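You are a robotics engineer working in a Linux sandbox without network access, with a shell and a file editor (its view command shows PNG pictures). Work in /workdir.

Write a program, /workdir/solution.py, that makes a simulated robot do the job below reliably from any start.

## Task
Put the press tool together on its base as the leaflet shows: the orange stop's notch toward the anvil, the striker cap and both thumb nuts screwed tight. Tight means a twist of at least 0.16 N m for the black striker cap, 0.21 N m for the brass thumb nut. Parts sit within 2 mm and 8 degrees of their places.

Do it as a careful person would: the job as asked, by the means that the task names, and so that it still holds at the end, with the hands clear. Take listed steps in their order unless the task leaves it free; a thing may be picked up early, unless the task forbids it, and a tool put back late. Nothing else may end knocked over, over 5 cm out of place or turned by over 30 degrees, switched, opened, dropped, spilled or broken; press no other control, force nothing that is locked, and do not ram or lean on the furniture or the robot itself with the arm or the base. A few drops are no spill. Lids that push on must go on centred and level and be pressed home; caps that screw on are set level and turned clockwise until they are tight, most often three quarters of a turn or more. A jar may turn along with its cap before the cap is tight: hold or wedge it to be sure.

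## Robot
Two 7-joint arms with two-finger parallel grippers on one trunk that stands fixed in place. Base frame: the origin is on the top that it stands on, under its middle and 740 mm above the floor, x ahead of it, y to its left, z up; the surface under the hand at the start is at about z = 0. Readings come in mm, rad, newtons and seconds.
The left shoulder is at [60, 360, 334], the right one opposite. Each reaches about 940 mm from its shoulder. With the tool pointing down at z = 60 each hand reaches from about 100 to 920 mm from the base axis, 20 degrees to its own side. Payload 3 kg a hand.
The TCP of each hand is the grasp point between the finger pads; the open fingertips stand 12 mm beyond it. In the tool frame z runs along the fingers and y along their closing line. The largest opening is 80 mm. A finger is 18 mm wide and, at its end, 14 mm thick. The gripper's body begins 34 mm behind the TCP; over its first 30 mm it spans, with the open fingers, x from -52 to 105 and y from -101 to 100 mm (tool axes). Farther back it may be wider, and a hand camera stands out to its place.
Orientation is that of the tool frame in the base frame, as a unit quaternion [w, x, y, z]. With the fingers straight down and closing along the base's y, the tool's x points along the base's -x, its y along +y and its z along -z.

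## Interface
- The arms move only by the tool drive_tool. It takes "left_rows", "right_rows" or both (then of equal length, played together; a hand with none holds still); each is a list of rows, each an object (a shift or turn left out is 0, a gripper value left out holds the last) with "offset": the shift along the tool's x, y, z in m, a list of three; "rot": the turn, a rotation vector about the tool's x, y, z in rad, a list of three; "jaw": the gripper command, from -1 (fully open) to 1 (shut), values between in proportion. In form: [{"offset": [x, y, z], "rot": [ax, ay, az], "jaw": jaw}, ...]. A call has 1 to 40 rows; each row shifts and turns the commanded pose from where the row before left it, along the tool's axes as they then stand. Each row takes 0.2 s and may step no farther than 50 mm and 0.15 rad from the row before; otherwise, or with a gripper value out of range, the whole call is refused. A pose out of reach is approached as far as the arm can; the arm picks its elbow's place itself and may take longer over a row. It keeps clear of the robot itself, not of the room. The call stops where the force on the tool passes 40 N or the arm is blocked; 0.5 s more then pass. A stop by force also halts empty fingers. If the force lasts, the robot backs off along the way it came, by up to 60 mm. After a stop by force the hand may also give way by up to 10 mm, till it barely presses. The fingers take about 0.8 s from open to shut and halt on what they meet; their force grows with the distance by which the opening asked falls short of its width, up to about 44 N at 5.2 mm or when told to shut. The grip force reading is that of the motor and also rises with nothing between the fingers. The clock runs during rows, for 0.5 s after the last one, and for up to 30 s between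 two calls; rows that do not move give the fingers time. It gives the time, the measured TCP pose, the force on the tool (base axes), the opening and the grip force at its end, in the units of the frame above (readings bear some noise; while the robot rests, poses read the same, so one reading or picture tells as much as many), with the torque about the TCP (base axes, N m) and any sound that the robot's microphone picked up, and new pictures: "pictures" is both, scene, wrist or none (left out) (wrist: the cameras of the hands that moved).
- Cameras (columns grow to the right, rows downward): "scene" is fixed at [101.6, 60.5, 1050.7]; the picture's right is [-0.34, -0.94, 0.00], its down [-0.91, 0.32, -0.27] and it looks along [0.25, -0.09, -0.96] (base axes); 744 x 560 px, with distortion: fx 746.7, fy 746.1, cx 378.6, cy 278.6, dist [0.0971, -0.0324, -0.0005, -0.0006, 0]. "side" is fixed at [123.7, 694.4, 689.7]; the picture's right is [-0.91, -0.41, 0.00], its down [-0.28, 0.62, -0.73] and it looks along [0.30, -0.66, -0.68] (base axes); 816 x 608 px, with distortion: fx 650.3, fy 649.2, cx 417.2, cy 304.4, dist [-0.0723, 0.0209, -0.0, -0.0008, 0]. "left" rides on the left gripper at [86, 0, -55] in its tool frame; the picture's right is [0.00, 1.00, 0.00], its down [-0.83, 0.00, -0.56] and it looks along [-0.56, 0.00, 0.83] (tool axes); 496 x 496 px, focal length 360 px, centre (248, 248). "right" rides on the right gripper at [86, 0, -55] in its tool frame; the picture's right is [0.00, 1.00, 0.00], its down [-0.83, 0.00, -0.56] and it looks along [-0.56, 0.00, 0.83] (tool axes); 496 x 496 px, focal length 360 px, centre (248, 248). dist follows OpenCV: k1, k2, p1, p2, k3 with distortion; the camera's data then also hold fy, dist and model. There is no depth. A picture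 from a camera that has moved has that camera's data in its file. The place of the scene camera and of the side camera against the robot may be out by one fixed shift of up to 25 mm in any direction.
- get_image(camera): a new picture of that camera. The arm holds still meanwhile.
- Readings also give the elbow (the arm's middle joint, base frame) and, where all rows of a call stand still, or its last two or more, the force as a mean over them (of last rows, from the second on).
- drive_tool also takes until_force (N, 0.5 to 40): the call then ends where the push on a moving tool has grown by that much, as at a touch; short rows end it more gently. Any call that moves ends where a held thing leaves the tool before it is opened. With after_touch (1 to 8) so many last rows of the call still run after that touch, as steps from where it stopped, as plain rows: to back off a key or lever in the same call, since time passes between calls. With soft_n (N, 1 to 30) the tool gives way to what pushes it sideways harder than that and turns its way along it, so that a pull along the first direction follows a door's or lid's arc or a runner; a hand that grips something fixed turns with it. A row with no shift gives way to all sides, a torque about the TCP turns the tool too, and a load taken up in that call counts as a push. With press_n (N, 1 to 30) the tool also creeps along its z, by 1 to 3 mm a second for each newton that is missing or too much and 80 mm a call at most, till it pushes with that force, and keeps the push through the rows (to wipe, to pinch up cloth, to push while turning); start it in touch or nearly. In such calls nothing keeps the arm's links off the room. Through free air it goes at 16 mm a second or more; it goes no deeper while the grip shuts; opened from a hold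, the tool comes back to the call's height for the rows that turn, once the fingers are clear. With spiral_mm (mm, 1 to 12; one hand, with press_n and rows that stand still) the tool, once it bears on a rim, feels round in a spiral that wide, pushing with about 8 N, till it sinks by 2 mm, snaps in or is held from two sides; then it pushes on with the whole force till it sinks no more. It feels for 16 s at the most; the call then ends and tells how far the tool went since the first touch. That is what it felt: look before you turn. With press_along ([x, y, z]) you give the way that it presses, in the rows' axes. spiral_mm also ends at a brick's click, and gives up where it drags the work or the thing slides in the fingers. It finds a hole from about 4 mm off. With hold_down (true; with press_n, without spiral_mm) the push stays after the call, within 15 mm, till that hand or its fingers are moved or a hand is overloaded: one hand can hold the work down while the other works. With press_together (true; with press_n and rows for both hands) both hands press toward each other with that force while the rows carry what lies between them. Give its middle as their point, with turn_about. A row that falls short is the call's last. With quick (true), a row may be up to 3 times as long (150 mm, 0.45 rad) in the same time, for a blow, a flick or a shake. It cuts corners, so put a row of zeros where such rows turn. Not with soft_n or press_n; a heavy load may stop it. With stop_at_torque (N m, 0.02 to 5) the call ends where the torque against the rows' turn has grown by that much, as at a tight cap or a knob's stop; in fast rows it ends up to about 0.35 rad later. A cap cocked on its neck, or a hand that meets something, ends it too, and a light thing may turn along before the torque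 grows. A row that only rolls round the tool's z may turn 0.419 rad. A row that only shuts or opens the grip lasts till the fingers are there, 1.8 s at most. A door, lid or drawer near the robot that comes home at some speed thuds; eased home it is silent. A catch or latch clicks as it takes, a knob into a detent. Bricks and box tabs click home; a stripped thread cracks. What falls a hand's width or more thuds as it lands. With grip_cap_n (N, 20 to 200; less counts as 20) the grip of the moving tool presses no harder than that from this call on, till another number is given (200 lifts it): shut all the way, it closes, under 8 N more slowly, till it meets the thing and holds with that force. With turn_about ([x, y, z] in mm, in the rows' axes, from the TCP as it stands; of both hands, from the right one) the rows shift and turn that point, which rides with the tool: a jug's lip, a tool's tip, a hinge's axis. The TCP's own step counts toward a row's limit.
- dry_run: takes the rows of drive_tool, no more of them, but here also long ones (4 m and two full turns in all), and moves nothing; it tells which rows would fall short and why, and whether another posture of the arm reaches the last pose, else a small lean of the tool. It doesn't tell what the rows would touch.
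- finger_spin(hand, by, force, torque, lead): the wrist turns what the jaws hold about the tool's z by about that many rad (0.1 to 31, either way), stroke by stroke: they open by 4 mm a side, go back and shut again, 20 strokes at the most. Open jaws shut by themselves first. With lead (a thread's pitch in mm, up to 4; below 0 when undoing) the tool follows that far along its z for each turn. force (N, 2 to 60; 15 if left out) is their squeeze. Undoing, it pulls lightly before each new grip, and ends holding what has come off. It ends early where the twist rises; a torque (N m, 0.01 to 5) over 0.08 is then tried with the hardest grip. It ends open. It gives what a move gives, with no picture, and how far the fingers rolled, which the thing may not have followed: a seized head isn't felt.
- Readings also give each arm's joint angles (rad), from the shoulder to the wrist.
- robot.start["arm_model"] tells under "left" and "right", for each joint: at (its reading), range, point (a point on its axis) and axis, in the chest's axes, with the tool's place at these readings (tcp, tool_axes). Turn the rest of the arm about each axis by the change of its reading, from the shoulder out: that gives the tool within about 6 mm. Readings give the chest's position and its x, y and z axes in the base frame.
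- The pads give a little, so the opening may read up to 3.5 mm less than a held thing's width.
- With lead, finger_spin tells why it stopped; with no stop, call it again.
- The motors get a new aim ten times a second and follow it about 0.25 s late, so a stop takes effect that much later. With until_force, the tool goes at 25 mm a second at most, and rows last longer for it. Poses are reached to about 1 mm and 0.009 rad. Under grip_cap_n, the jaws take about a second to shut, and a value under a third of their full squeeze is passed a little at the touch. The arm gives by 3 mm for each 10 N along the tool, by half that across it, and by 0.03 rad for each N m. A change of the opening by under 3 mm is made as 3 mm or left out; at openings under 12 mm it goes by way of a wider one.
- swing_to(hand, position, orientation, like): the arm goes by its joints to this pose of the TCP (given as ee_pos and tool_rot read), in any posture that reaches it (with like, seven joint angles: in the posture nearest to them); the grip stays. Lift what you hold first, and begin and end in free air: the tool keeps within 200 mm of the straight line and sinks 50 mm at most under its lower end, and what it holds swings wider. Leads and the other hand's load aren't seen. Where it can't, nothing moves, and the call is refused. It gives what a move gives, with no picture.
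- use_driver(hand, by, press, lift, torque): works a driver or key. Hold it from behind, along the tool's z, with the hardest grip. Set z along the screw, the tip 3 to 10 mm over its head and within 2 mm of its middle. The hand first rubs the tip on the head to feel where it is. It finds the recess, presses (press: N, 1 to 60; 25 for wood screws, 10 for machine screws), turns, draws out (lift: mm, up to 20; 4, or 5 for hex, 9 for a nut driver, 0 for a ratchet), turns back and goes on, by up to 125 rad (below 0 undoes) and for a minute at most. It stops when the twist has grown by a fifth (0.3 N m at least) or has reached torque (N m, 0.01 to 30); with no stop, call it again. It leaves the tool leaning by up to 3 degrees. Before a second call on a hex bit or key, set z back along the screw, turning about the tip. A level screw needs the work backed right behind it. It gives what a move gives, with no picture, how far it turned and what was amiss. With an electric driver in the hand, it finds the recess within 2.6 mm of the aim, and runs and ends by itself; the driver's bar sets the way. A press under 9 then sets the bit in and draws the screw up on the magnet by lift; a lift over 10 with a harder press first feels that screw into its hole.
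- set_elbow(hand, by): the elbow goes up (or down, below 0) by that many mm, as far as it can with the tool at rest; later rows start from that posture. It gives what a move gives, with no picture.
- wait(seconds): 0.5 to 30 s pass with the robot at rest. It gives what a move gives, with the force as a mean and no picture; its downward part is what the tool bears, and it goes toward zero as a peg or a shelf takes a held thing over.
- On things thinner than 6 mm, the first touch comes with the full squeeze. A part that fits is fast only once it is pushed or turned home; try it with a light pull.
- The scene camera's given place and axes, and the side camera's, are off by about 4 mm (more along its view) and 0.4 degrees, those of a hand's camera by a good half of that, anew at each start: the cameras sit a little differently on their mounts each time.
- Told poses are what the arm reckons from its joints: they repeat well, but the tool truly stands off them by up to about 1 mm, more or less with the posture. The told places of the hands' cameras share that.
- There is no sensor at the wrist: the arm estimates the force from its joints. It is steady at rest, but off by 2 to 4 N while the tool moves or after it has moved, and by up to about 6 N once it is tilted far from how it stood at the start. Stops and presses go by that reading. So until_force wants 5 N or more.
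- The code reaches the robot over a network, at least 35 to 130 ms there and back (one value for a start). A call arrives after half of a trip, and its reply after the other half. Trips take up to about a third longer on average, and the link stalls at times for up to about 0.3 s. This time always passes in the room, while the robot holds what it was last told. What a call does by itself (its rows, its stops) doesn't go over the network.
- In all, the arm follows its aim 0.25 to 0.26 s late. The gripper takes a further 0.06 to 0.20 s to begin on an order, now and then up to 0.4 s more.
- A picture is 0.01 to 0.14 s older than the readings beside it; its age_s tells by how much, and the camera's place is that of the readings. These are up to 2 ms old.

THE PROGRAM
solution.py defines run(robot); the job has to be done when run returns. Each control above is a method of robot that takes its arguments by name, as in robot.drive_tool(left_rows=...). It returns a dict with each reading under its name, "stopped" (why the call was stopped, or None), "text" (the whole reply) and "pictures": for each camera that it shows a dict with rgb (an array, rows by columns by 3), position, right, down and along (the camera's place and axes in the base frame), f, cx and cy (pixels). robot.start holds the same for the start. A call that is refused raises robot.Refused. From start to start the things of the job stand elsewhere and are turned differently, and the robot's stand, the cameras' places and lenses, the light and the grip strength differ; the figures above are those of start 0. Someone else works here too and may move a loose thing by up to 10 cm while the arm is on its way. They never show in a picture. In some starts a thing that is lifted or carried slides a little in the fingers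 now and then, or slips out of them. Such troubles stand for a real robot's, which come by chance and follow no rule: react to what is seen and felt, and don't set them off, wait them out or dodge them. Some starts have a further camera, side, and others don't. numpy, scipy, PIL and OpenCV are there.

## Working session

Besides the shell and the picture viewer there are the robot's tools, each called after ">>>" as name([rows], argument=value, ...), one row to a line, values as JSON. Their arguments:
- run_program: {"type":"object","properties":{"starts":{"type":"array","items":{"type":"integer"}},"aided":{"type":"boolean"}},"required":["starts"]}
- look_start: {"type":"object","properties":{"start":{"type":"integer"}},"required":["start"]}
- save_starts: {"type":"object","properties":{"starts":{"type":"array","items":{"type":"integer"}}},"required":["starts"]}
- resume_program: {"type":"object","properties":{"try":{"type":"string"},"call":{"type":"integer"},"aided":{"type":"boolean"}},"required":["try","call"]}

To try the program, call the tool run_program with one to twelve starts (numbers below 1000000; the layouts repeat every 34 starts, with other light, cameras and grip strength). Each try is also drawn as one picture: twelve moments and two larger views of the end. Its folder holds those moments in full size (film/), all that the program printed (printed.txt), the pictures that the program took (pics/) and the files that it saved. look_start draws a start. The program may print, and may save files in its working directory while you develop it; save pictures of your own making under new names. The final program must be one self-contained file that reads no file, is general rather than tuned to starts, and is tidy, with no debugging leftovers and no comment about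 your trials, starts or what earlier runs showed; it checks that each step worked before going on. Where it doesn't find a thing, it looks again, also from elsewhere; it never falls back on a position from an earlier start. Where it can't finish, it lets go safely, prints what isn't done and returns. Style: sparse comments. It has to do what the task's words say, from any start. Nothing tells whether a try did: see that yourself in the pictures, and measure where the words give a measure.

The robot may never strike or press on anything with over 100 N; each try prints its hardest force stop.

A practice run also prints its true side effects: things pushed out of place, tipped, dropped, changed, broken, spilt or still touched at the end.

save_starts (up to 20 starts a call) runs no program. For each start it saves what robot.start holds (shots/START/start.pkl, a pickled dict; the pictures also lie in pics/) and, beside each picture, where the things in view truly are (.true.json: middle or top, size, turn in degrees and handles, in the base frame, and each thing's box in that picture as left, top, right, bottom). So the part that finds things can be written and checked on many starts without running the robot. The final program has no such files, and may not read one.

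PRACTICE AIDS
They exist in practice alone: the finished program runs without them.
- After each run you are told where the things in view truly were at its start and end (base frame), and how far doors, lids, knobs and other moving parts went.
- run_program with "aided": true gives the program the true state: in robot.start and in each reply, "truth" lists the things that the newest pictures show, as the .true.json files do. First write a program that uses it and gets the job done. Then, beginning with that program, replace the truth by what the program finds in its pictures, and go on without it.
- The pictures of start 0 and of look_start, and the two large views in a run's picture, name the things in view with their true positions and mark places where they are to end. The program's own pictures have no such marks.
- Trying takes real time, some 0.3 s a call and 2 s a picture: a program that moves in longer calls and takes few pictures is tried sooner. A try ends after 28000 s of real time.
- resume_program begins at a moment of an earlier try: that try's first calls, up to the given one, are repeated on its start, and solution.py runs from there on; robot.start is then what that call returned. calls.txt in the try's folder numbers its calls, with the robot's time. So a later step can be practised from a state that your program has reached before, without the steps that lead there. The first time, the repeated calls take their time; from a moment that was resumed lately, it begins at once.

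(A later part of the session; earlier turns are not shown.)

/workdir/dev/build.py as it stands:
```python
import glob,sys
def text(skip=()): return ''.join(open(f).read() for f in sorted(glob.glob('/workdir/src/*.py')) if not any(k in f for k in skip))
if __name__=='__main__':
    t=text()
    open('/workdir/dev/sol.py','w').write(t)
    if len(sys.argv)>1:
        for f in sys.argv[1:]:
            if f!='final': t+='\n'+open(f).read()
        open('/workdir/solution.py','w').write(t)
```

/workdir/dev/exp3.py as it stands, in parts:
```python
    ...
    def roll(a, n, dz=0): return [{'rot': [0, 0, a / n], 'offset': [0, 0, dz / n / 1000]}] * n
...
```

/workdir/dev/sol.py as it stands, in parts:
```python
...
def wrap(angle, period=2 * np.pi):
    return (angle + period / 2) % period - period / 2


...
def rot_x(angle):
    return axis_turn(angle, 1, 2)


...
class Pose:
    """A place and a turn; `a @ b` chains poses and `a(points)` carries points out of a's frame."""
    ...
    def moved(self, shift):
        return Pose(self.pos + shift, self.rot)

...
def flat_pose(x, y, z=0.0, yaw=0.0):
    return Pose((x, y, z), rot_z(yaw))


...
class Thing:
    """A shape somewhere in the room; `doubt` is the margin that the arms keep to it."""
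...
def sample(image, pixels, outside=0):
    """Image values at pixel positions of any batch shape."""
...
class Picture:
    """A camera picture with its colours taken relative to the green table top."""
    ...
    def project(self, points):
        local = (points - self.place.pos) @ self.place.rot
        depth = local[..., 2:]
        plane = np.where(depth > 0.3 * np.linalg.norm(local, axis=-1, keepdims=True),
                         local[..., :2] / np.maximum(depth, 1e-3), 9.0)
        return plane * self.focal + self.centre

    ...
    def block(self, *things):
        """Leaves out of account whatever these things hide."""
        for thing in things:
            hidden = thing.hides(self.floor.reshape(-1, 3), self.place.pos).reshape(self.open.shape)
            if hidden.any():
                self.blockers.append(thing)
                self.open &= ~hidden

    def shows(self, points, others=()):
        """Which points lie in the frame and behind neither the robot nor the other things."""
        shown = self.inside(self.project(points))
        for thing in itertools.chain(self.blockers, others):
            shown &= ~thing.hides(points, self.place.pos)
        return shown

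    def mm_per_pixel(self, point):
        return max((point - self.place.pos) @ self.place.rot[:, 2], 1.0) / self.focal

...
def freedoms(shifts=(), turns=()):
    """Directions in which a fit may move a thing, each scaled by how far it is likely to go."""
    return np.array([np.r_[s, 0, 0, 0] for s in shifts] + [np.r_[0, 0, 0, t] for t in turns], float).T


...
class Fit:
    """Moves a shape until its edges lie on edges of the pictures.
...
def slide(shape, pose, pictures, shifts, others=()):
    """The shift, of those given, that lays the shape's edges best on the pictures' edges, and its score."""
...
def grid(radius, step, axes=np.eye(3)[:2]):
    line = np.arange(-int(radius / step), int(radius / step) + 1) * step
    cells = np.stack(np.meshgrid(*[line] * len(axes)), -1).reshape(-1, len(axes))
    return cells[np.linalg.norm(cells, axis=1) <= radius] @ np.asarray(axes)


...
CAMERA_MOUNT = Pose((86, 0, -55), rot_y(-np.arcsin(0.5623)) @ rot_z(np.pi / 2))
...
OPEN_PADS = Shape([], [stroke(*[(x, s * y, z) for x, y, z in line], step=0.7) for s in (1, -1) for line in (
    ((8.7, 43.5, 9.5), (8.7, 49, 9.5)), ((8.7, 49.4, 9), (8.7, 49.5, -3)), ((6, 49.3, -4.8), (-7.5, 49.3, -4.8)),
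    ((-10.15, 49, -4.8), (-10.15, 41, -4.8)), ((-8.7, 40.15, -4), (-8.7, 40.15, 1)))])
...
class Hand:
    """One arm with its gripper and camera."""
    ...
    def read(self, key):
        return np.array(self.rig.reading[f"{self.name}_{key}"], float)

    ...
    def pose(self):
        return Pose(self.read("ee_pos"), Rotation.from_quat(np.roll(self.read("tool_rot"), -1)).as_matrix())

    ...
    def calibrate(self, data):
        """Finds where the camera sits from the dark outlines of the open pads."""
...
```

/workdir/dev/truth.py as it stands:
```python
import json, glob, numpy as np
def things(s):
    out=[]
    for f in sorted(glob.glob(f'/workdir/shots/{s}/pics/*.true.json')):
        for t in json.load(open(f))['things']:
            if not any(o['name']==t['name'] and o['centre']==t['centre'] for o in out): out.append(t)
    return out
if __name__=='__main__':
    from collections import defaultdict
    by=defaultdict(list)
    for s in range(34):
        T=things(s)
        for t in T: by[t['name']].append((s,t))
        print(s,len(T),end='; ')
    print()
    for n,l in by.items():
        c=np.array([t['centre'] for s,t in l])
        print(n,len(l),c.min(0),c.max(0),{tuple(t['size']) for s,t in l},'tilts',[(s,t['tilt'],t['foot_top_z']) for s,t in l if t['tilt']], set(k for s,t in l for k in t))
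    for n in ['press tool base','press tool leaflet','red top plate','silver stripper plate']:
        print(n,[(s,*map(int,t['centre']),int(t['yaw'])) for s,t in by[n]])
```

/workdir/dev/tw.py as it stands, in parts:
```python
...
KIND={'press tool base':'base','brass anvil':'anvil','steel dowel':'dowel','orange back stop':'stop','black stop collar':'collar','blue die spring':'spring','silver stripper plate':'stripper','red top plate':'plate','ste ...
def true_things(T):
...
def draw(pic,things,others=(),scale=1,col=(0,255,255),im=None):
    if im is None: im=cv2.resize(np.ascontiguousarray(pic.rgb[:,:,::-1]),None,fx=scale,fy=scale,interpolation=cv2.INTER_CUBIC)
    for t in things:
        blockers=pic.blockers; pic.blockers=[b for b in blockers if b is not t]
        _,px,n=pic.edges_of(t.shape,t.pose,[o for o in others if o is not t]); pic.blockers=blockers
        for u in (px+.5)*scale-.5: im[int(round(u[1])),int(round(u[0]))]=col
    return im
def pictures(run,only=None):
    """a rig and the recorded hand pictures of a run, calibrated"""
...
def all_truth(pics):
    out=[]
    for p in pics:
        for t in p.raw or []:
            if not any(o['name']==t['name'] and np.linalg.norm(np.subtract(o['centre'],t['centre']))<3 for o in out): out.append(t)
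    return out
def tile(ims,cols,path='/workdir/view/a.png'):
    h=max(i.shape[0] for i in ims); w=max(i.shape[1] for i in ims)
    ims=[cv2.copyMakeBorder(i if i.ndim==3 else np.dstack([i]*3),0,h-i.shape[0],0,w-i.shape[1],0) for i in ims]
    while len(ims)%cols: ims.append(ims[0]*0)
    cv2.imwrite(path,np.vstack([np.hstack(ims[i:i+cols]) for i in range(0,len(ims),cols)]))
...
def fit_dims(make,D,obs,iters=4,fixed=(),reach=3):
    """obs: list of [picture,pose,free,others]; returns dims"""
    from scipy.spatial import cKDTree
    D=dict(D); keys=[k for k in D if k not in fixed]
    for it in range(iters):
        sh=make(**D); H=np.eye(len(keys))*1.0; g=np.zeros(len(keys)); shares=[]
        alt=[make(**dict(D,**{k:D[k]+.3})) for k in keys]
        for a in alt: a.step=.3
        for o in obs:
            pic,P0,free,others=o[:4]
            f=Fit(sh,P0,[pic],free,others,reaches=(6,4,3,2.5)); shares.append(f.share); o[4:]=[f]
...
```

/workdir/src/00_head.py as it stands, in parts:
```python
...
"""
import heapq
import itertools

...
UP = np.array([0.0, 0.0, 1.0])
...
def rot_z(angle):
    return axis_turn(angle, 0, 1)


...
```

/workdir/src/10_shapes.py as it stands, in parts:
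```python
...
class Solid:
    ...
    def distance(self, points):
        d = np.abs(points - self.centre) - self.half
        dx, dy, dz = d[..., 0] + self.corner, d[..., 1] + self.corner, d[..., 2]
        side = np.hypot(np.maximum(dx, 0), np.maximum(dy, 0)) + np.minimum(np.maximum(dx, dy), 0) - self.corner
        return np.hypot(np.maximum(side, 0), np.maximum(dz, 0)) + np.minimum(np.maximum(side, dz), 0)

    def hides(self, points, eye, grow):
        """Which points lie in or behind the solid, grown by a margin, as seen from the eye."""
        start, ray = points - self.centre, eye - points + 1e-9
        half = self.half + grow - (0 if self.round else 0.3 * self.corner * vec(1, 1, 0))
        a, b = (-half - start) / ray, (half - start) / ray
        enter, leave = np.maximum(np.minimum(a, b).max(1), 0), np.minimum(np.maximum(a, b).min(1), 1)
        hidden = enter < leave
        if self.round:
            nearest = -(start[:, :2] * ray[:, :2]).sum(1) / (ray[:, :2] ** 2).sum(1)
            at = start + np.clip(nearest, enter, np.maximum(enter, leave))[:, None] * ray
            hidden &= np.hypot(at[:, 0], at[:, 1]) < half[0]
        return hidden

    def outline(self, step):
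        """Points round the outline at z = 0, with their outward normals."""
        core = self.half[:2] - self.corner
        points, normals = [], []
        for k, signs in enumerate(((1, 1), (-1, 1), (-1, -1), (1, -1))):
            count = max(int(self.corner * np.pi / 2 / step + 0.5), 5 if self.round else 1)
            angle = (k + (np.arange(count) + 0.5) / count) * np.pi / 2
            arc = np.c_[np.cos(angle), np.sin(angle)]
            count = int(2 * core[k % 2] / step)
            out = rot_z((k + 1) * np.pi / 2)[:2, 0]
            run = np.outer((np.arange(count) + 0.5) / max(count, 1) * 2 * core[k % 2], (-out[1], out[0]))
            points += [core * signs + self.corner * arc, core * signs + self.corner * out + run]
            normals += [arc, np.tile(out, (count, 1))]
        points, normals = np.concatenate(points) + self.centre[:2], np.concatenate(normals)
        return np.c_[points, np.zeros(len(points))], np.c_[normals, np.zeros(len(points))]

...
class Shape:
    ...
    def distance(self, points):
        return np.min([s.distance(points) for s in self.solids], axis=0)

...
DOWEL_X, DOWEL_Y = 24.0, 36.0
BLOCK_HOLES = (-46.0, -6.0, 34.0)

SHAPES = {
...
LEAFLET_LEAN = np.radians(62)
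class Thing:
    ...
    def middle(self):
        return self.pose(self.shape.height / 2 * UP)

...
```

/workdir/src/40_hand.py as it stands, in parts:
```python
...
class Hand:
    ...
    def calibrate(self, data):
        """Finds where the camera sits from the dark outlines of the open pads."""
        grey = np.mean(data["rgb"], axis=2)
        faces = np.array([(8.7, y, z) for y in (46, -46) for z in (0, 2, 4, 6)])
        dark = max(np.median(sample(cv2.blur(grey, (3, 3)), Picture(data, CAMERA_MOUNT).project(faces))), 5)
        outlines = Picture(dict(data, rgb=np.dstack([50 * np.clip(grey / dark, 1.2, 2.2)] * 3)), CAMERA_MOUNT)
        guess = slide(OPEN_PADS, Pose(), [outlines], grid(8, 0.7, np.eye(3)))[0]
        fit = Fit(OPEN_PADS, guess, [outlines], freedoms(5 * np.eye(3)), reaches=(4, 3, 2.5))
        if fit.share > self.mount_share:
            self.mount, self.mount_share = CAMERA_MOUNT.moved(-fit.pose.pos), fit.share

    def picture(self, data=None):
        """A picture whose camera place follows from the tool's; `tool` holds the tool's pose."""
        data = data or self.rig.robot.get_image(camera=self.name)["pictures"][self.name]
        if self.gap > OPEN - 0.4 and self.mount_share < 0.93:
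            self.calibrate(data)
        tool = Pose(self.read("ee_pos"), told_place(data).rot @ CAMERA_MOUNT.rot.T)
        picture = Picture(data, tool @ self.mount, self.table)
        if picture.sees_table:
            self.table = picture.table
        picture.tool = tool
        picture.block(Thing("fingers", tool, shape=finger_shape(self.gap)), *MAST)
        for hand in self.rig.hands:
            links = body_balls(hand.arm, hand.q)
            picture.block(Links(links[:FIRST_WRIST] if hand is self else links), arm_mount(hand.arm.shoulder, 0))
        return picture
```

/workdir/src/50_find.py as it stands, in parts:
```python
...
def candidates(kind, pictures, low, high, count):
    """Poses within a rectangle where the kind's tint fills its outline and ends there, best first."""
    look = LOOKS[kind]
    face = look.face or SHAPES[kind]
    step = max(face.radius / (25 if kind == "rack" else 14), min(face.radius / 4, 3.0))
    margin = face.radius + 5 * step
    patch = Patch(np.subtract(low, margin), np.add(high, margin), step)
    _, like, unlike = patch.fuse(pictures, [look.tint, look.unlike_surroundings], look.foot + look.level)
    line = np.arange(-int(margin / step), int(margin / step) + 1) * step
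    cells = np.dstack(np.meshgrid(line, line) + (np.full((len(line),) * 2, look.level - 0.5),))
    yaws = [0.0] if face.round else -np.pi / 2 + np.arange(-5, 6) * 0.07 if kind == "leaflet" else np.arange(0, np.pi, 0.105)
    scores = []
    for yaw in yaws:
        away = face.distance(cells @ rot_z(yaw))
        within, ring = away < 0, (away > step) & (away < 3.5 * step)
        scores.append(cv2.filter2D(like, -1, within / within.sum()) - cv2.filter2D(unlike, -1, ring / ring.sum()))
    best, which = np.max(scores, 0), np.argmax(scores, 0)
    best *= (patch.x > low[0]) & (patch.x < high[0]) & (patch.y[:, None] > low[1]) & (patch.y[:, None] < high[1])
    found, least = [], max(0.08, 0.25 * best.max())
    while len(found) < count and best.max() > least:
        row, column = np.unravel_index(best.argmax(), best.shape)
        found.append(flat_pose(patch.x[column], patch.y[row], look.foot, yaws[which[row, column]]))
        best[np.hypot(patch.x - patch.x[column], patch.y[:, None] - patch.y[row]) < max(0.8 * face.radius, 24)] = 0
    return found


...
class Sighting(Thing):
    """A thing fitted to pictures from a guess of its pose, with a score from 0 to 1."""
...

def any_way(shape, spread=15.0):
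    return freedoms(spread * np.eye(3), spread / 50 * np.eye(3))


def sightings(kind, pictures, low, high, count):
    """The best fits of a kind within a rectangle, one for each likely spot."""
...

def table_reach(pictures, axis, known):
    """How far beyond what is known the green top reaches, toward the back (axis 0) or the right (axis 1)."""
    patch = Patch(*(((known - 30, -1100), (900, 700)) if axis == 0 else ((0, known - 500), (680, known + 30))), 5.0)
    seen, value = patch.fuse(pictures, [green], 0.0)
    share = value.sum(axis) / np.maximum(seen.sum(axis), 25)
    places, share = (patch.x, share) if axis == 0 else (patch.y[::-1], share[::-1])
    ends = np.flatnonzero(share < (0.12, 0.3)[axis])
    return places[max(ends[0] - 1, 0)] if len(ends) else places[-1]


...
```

```bash
cd /workdir && python3 - <<'E'
s=open('src/50_find.py').read()
s=s.replace('''    scores = []
    for yaw in yaws:
        away = face.distance(cells @ rot_z(yaw))
        within, ring = away < 0, (away > step) & (away < 3.5 * step)
        scores.append(cv2.filter2D(like, -1, within / within.sum()) - cv2.filter2D(unlike, -1, ring / ring.sum()))
    best, which = np.max(scores, 0), np.argmax(scores, 0)
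''','''    size = [fft.next_fast_len(n, real=True) for n in like.shape]
    spectra = fft.rfft2(np.float32([like, -unlike]), size)
    scores = []
    for yaw in yaws:
        away = face.distance(cells @ rot_z(yaw))[::-1, ::-1]
        kernels = np.float32([mask / mask.sum() for mask in (away < 0, (away > step) & (away < 3.5 * step))])
        score = fft.irfft2((spectra * fft.rfft2(kernels, size)).sum(0), size)
        scores.append(np.roll(score, -(len(line) // 2), (0, 1))[:like.shape[0], :like.shape[1]])
    best, which = np.max(scores, 0), np.argmax(scores, 0)
''')
open('src/50_find.py','w').write(s)
s=open('src/00_head.py').read()
s=s.replace("import heapq\n","import functools\nimport heapq\n").replace("from scipy.spatial","from scipy import fft\nfrom scipy.spatial")
open('src/00_head.py','w').write(s)
s=open('src/10_shapes.py').read()
s=s.replace("    def outline(self, step):","    @functools.lru_cache(maxsize=256)\n    def outline(self, step):")
s=s.replace('''        enter, leave = np.maximum(np.minimum(a, b).max(1), 0), np.minimum(np.maximum(a, b).min(1), 1)
''','''        enter = functools.reduce(np.maximum, np.minimum(a, b).T, 0)
        leave = functools.reduce(np.minimum, np.maximum(a, b).T, 1)
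''')
open('src/10_shapes.py','w').write(s)
E
python3 dev/build.py; cat > /tmp/v.py <<'E'
import sys,time; sys.path.insert(0,'/workdir/dev')
from tw import *
def crops(pics,t,n=3,size=240):
    out=[]
    for p in sorted([p for p in pics if p.shows(t.middle[None]+5*UP+t.shape.height/2*UP)[0]],key=lambda p:np.linalg.norm(p.place.pos-t.middle))[:n]:
        c=p.project(t.middle); r=int(t.shape.radius*1.15/p.mm_per_pixel(t.middle))+6; k=size/2/r
        im=draw(p,[t],scale=k); im=cv2.copyMakeBorder(im,size,size,size,size,0); c=(c*k).astype(int)+size
        out.append(im[c[1]-size//2:c[1]+size//2,c[0]-size//2:c[0]+size//2])
    return out+[np.zeros((size,size,3),np.uint8)]*(n-len(out))
if __name__=='__main__':
  ims=[]
  for s in sys.argv[2:]:
    rig,pics=pictures(glob.glob(f'/workdir/runs/01?_start{s}')[-1])
    k=sys.argv[1]; t=[t for t in true_things(all_truth(pics)) if t.kind==k][0]
    x=sightings(k,pics,t.pose.pos[:2]-50,t.pose.pos[:2]+50,1)[0]
    print(s,x.score,x.middle-t.middle,np.degrees(x.pose.tilt),[r.get('tilt') for r in all_truth(pics) if KIND.get(r['name'])==k])
    ims+=crops(pics,x,2,380)
  tile(ims,4)
E
python3 /tmp/v.py stripper 34 36 37 38
```

```text
34 0.6881555329322295 [-3.02  0.55 -0.44] 10.710442770533561 [0]
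36 0.7266811279826464 [-0.26 -0.14  3.04] 9.869275846186628 [0]
37 0.8208333333333333 [ 0.62 -0.46  0.17] 3.4143538688049913 [0]
38 0.67828418230563 [-0.66 -0.41  2.31] 11.677712705480216 [0]
```

View /workdir/view/a.png

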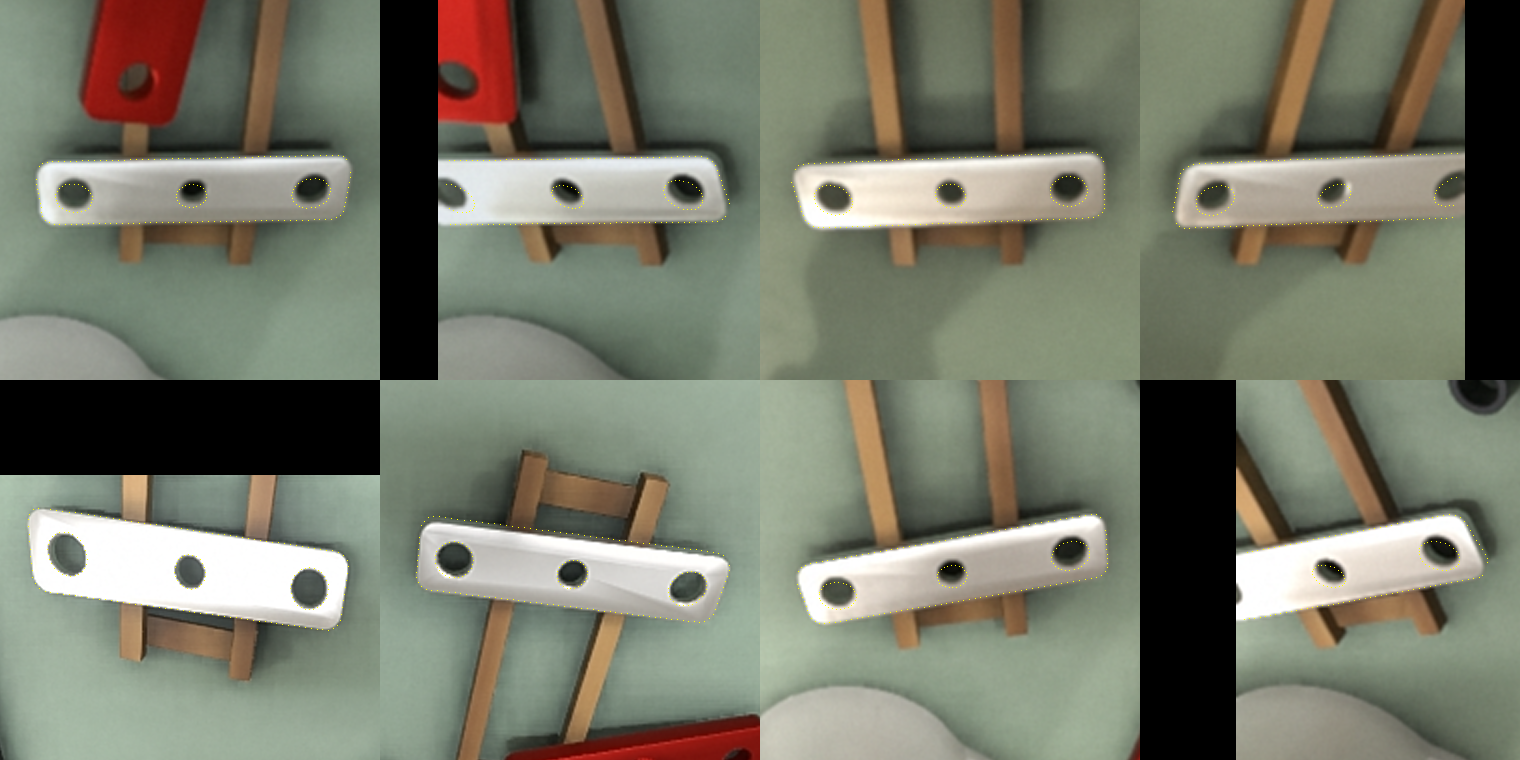

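```bash
cd /workdir && for r in runs/007_start0 runs/007_start4 runs/009_start0 runs/009_start3 runs/009_start9; do echo $r; grep -E "^==|^moved" $r/log.txt | awk '/^==/{k=$2} /^moved/{print k,$0}' | grep -v "\[0. 0. 0.\]" | cut -c1-80; done
python3 - <<'E'
s=open('src/50_find.py').read()
a=s.index('def any_way'); b=s.index('def table_reach')
s=s[:a]+'''def best_sighting(kind, guess, pictures, spread=8.0, others=()):
    """The best fit near a guess, over the ways in which the kind may lie there."""
    def sighting(pose, free=None, spread=spread):
        return Sighting(kind, pose, pictures, spread, free, others)

    if kind == "leaflet":
        return sighting(guess @ Pose(rot=rot_x(LEAFLET_LEAN)), spread=35.0)
    if kind in ("plate", "stripper"):
        tries = [sighting(flat_pose(*guess.pos[:2], z, guess.yaw)) for z in (RACK_TOP, 0)]
        for roll in (0, 0.35, -0.35) if max(t.score for t in tries) < 0.8 else ():
            tries.append(sighting(guess @ Pose(rot=rot_x(roll)), freedoms(15 * np.eye(3), 0.3 * np.eye(3))))
            tries[-1].score *= 0.88
    else:
        turns = (0, np.pi) if kind in ("base", "stop", "block") else (0,)
        tries = [sighting(guess @ flat_pose(0, 0, 0, turn)) for turn in turns]
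        if kind == "stop" and max(t.score for t in tries) < 0.6:
            tries += [sighting(guess @ flat_pose(0, 0, 0, turn + off), spread=20.0) for turn in turns for off in (-0.25, 0, 0.25)]
    return max(tries, key=lambda t: t.score)


def sightings(kind, pictures, low, high, count):
    return [best_sighting(kind, pose, pictures) for pose in candidates(kind, pictures, low, high, count)]


def dowels_in(block, pictures):
    tries = [Sighting("dowel", block.pose @ flat_pose(x, 0, 6), pictures, 3.0) for x in BLOCK_HOLES]
    return sorted(tries, key=lambda t: -t.tinted)[:2]


STOCK = (("leaflet", "leaflet"), ("base",), ("plate",), ("stripper",), ("block",), ("rack",), ("stop",),
         ("anvil", "nut", "nut"), ("cap", "collar", "collar"), ("spring", "spring"), ("punch",))


def inventory(pictures, low, high):
    """The things that the pictures show, large ones first so that they explain what lies behind them."""
    found = []
    for group in map(list, STOCK):
        seen = [s for kind in set(group) for s in sightings(kind, pictures, low, high, len(group) + 1)]
        for thing in sorted(seen, key=lambda s: -s.score):
            if thing.kind in group and thing.score > 0.35 and all(np.linalg.norm(thing.middle - t.middle) > 12 for t in found):
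                group.remove(thing.kind)
                new = [thing] + (dowels_in(thing, pictures) if thing.kind == "block" else [])
                found += new
                for picture in pictures:
                    picture.block(*new)
    return found


'''+s[b:]
open('src/50_find.py','w').write(s)
s=open('src/10_shapes.py').read()
s=s.replace("BLOCK_HOLES = (-46.0, -6.0, 34.0)\n","BLOCK_HOLES, RACK_TOP = (-46.0, -6.0, 34.0), 14.0\n")
open('src/10_shapes.py','w').write(s)
E
python3 dev/build.py; cat > /tmp/det.py <<'E'
import sys,time; sys.path.insert(0,'/workdir/dev')
from tw import *
cv2.setNumThreads(1)
for s in sys.argv[1:]:
    rig,pics=pictures(glob.glob(f'/workdir/runs/01?_start{s}')[-1])
    R=all_truth(pics); T=true_things(R); t0=time.time()
    F=inventory(pics,(-50,-1040),(720,720)); line=''
    for x in F:
        near=min([t for t in T if t.kind==x.kind] or T,key=lambda t:np.linalg.norm(x.middle-t.middle)); d=np.linalg.norm(x.middle-near.middle)
        line+=' %s %d'%(x.kind[:3],100*x.score)+('/%.0f'%d if d>2.5 else '')
        if x.kind=='dowel': line+='~%.1f'%x.tinted
        if not x.shape.round and d<40:
            e=np.degrees(wrap(x.pose.yaw-near.pose.yaw,2*np.pi if x.kind in('base','stop') else np.pi))
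            if abs(e)>1.5: line+='y%.0f'%e
        if x.kind in('plate','stripper'): line+=' t%.0f:%s'%(np.degrees(x.pose.tilt),[r.get('tilt') for r in R if KIND.get(r['name'])==x.kind][0])
        if d<40 and near in T: T.remove(near)
    print(s,'%.0fs'%(time.time()-t0),line,'MISSING' if T else '',[t.kind for t in T] or '')
E
export OMP_NUM_THREADS=1; (python3 /tmp/det.py 34 35 36 37 38 39 > /tmp/o1 &  python3 /tmp/det.py 40 41 42 43 44 45 > /tmp/o2; wait); cat /tmp/o1 /tmp/o2
```

```text
runs/007_start0
runs/007_start4
anvil moved [ 38. -26.   0.]
runs/009_start0
runs/009_start3
runs/009_start9
dowel moved [0. 1. 0.]
34 15s  lea 76/5 bas 74 pla 47 t19:17 str 60/3y2 t11:0 blo 54 dow 49~0.8 dow 61~0.8 rac 66 sto 77 nut 88 anv 76 nut 67 col 79 cap 73 col 66 spr 82 spr 81 pun 73  
35 16s  lea 95/3 bas 61 pla 74/3 t7:7 str 67 t14:0 blo 69 dow 67~0.9 dow 55~0.9 rac 58 sto 60 nut 84 nut 76 anv 75 cap 85 col 75 col 65 spr 95 spr 77 pun 64  
36 17s  lea 83/4 lea 82/553 bas 79 pla 60 t7:6 str 63/3 t10:0 blo 68 dow 61~0.9 dow 60~0.8 rac 61 sto 71 nut 81 nut 76 anv 64 cap 80 col 72 col 67 spr 80 spr 79 pun 88  
37 12s  lea 49/15y4 bas 88 pla 71/13y5 t0:7 str 81 t0:0 blo 77 dow 29~0.5 dow 27~0.5 rac 71 sto 85 nut 87 anv 74 nut 72 col 87 cap 81 col 77 spr 92 spr 86 pun 68  
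38 16s  lea 79/3 lea 59/368 bas 71 pla 74 t0:0 str 60 t0:0 blo 58 dow 58~0.9 dow 58~0.8 rac 62 sto 68 nut 92 nut 72 anv 64 col 79 col 79 cap 72 spr 90 spr 78 pun 85  
39 15s  lea 85/5 bas 80 pla 78 t0:0 str 67 t0:0 blo 80 dow 36~0.6 dow 30~0.5 rac 54 sto 73 nut 83 nut 75 anv 60 col 84 col 79 cap 78 spr 78 spr 77 pun 80  
40 15s  lea 76/7 bas 76 pla 65 t25:24 str 57/4 t11:0 blo 56/15 dow 0/91~0.3 dow 0/10~0.2 rac 74 sto 50 nut 86/3 nut 55 anv 49 col 73 col 59 spr 81/3 spr 57/6 pun 86/3 MISSING ['cap']
41 15s  lea 81 bas 50 pla 49/7 t16:0 str 62/3 t10:0 blo 64/15 dow 47~0.8 dow 44/147~0.7 rac 58 sto 59y-2 nut 75 nut 64 anv 59 cap 69 col 61 col 60 spr 83 spr 65 pun 82  
42 17s  lea 86/4 bas 80 pla 71/3 t11:12 str 77 t0:0 blo 78 dow 50~0.7 dow 46~0.7 rac 71 sto 76 nut 70 nut 62 anv 57 col 83 col 76 cap 73 spr 73 spr 70 pun 73  
43 15s  lea 69/4 bas 83 pla 56 t0:0 str 66 t0:0 blo 80 dow 56~0.9 dow 65~0.8 rac 75 sto 91 nut 93 anv 86 nut 84 col 96 cap 89 col 87 spr 96 spr 93 pun 86  
44 17s  lea 84 bas 58 pla 74/6 t2:0 str 66/3 t0:0 blo 61 dow 42~0.7 dow 41~0.7 rac 58 sto 54/3 nut 80 nut 79 anv 68 cap 82 col 64 col 51 spr 83 spr 83 pun 56  
45 14s  lea 76/921 lea 68/5 bas 89 pla 70 t10:9 str 82 t0:0 blo 65 dow 69~0.8 dow 49~0.8 rac 71 sto 93 nut 98 nut 90 anv 89 col 90 cap 89 col 84 spr 94 spr 91 pun 79  
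```

```bash
cd /workdir && cat > /tmp/cal.py <<'E'
import sys,time; sys.path.insert(0,'/workdir/dev')
from tw import *
ims=[]
for s in sys.argv[1:]:
    run=glob.glob(f'/workdir/runs/01?_start{s}')[-1]
    rig,pics=pictures(run)
    for h in rig.hands:
        line=''
        for p in [p for p in pics if p.hand is h]:
            g=Hand(rig,h.name); g.mount_share=0; g.calibrate(dict(f=p.focal,cx=248,cy=248,rgb=p.rgb)); line+=' %s%.2f'%(np.round(g.mount.pos-CAMERA_MOUNT.pos,1),g.mount_share)
        print(s,h.name,np.round(h.mount.pos-CAMERA_MOUNT.pos,1),'%.2f'%h.mount_share,'|',line)
        p=[p for p in pics if p.hand is h][0]; p.blockers=[]
        im=draw(p,[Thing('x',p.tool,shape=OPEN_PADS)],scale=2.5)
        ims.append(np.hstack([im[840:1140,60:400],im[840:1140,-400:-60]]))
tile(ims,2)
E
python3 /tmp/cal.py 40 41 44
```

```text
40 left [ 0.2  1.7 -2.5] 0.95 |  [ 0.2  1.7 -2.5]0.97 [ 0.3  1.7 -2.5]0.97
40 right [ 2.7 -3.5 -2.5] 0.70 |  [ 2.7 -3.5 -2.4]0.47 [ 2.7 -3.5 -2.5]0.70 [-0.8 -5.6 -0.2]0.50 [ 2.7 -3.6 -2.3]0.57 [ 2.6 -3.6 -2.5]0.48 [ 2.6 -3.6 -2.5]0.52 [ 2.7 -3.7 -2.3]0.67
41 left [ 0.3  0.6 -2.3] 0.92 |  [ 0.3  0.6 -2.3]0.92 [ 0.5  0.3 -2.2]0.70 [ 0.5  0.4 -2.1]0.74 [ 0.3  0.6 -2.2]0.88
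41 right [-3.6 -1.9  5.3] 0.99 |  [-3.6 -1.8  5.2]0.84 [-3.6 -1.9  5. ]0.71 [-3.6 -1.9  5.3]0.99 [-3.6 -1.9  5.4]0.91 [-3.6 -1.9  5. ]0.70
44 left [-1.6 -0.1 -1.4] 0.92 |  [-1.5  0.  -1.4]0.91 [-1.5 -0.1 -1.4]0.91 [-1.5 -0.  -1.3]0.92 [-1.5  0.  -1.3]0.89
44 right [ 0.7 -0.  -4.1] 0.98 |  [ 0.7  0.  -4.1]0.98 [ 0.7  0.  -4.1]0.91 [ 0.7 -0.  -4.1]1.00 [ 0.7 -0.  -4.1]0.96 [ 0.8  0.  -4.1]0.95
```

View /workdir/view/a.png

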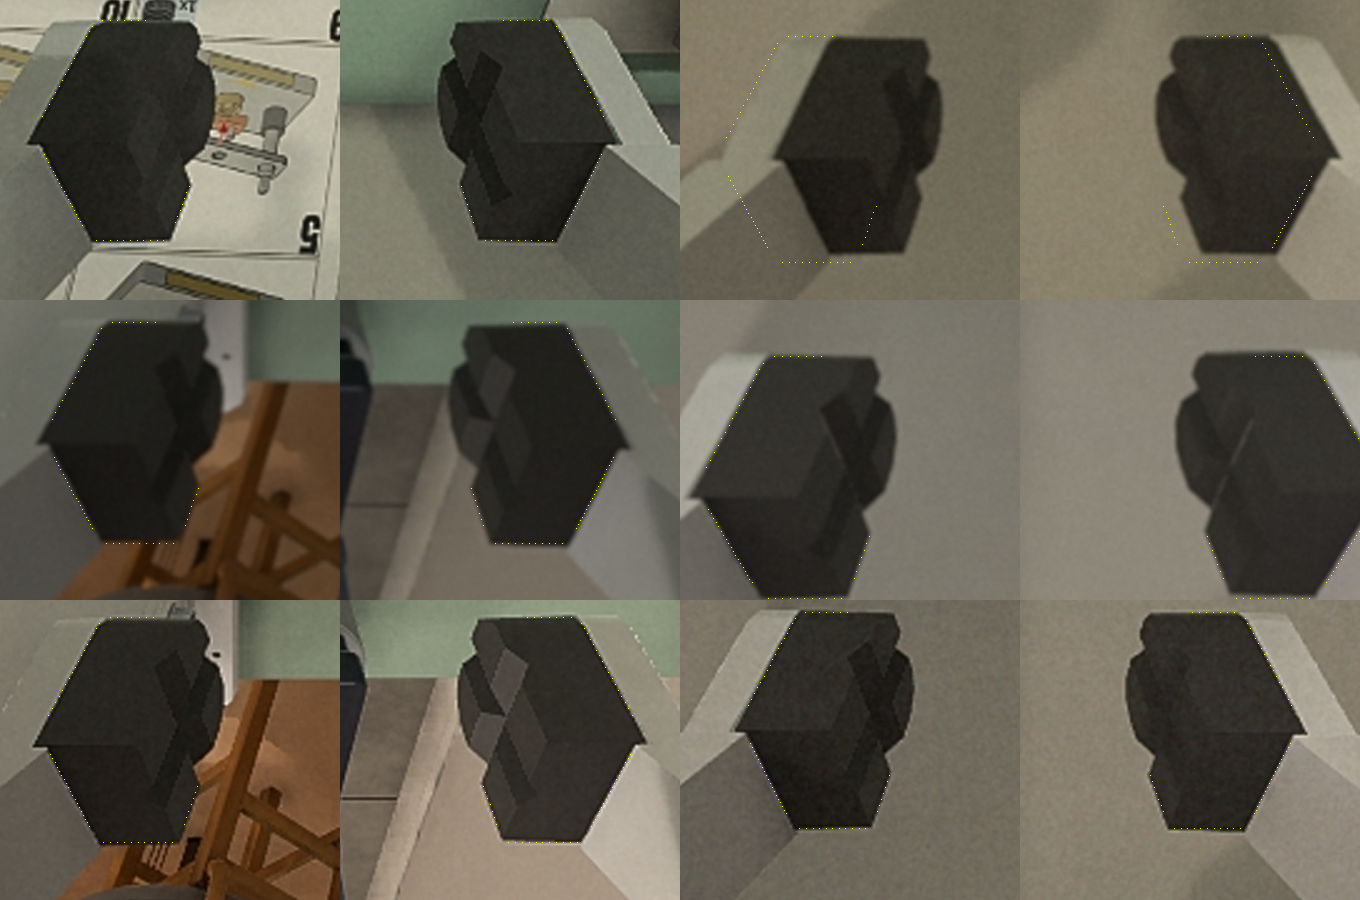

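```bash
cd /workdir && python3 - <<'E'
s=open('src/40_hand.py').read()
a=s.index("        grey = np.mean(data"); b=s.index("    def picture(")
s=s[:a]+'''        grey = np.mean(data["rgb"], axis=2)
        around = np.concatenate([(8.7, y, 2) + grid(9, 1.0, np.eye(3)[1:]) for y in (45, -45)])
        levels = sample(cv2.blur(grey, (3, 3)), Picture(data, CAMERA_MOUNT).project(around))
        for dark in np.maximum(np.percentile(levels, (25, 40)), 5):
            outlines = Picture(dict(data, rgb=np.dstack([50 * np.clip(grey / dark, 1.2, 2.2)] * 3)), CAMERA_MOUNT)
            guess = slide(OPEN_PADS, Pose(), [outlines], grid(9.5, 0.7, np.eye(3)))[0]
            fit = Fit(OPEN_PADS, guess, [outlines], freedoms(5 * np.eye(3)), reaches=(4, 3, 2.5))
            if fit.share > self.mount_share:
                self.mount, self.mount_share = CAMERA_MOUNT.moved(-fit.pose.pos), fit.share

'''+s[b:]
open('src/40_hand.py','w').write(s)
E
python3 dev/build.py; export OMP_NUM_THREADS=1; python3 /tmp/cal.py 40 41 | cut -c1-220; cat > /tmp/v2.py <<'E'
import sys; sys.path[:0]=['/workdir/dev','/tmp']
from tw import *
from v import crops
ims=[]
for a in sys.argv[1:]:
    k,s=a.split(':')
    rig,pics=pictures(glob.glob(f'/workdir/runs/01?_start{s}')[-1])
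    t=[t for t in true_things(all_truth(pics)) if t.kind==k][0]
    c=candidates(k,pics,t.pose.pos[:2]-50,t.pose.pos[:2]+50,1)[0]
    x=best_sighting(k,c,pics)
    print(s,k,'cand',c.pos-t.pose.pos,np.degrees(wrap(c.yaw-t.pose.yaw,np.pi)).round(1),'%.2f'%x.score,x.middle-t.middle,np.degrees(x.pose.tilt).round(1),[r.get('tilt') for r in all_truth(pics) if KIND.get(r['name'])==k],t.middle)
    ims+=crops(pics,x,2,370)
tile(ims,4)
E
python3 /tmp/v2.py block:41 plate:41 plate:37 plate:44 block:37 plate:43
```

```text
40 left [ 0.2  1.7 -2.5] 0.95 |  [ 0.2  1.7 -2.5]0.97 [ 0.3  1.7 -2.5]0.97
40 right [ 3.2 -3.7 -2.7] 1.00 |  [ 3.3 -3.5 -2.7]1.00 [ 3.2 -3.5 -2.8]0.98 [ 3.4 -3.7 -2.7]1.00 [ 3.3 -3.7 -2.7]1.00 [ 3.3 -3.6 -2.8]0.92 [ 3.3 -3.6 -2.8]0.94 [ 3.2 -3.7 -2.8]0.90
41 left [ 0.3  0.6 -2.3] 0.92 |  [ 0.3  0.6 -2.3]0.92 [ 0.3  0.3 -2.2]0.75 [ 0.5  0.4 -2.2]0.78 [ 0.3  0.6 -2.2]0.88
41 right [-3.6 -1.9  5.3] 0.99 |  [-3.6 -1.8  5.2]0.84 [-3.6 -1.9  5. ]0.71 [-3.6 -1.9  5.3]0.99 [-3.6 -1.9  5.4]0.91 [-3.6 -1.9  5. ]0.70Traceback (most recent call last):
  File "/tmp/v2.py", line 8, in <module>
    t=[t for t in true_things(all_truth(pics)) if t.kind==k][0]
      ~~~~~~~~~~~~~~~~~~~~~~~~~~~~~~~~~~~~~~~~~~~~~~~~~~~~~~^^^
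IndexError: list index out of range
```

View /workdir/view/a.png

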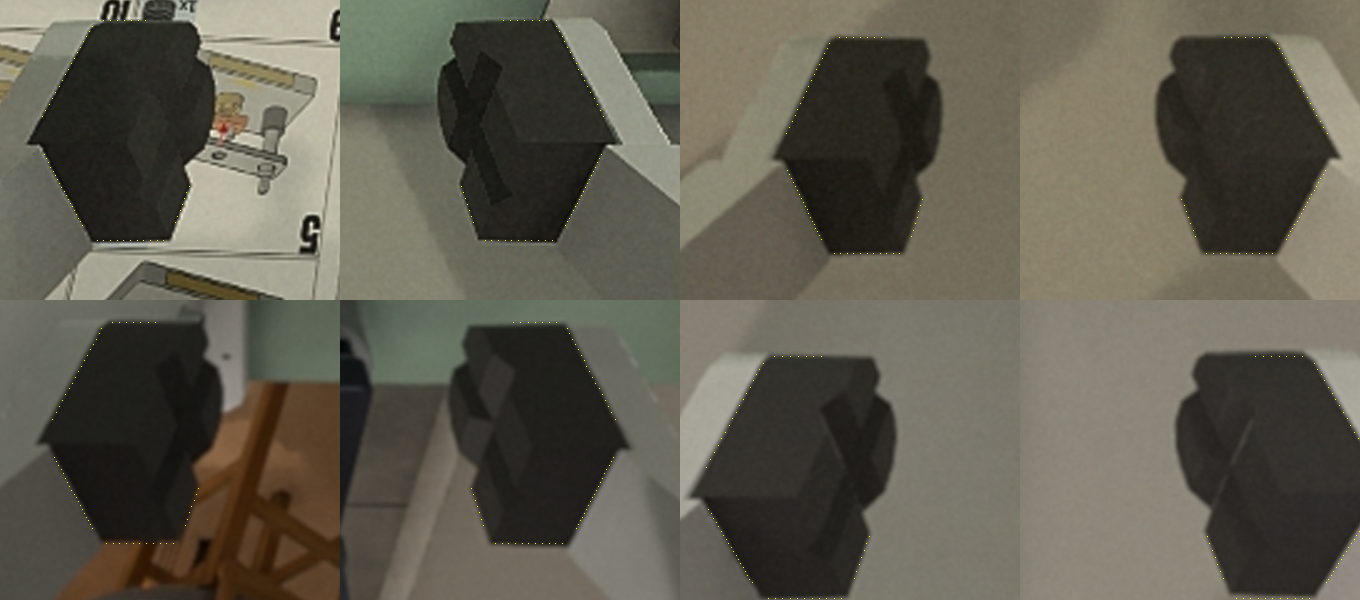

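```bash
cd /workdir && export OMP_NUM_THREADS=1; python3 /tmp/v2.py plate:41 plate:37 plate:44 plate:43 plate:34 plate:40
```

```text
41 plate cand [-3.37 -3.37 -6.  ] 2.2 0.49 [-0.51  1.68 -6.97] 16.1 [0] [382. 294.  24.]
37 plate cand [-3.37 -3.37 -2.  ] 6.3 0.72 [  8.3    1.88 -10.  ] 0.0 [7] [506. 415.  20.]
44 plate cand [-3.37 -3.37  8.  ] 4.2 0.75 [ 1.72  0.68 -5.59] 2.1 [0] [423. 314.  10.]
43 plate cand [ 2.46 -3.37 -6.  ] 2.3 0.56 [0.37 0.09 0.  ] 0.0 [0] [438. 223.  24.]
34 plate cand [ 2.46 -3.37 -6.  ] 0.4 0.47 [-0.85 -0.89 -1.01] 18.7 [17] [346. 291.  24.]
40 plate cand [-3.37 -3.37 -1.  ] -1.6 0.64 [-0.04 -0.76  1.8 ] 25.3 [24] [408. 282.  19.]
```

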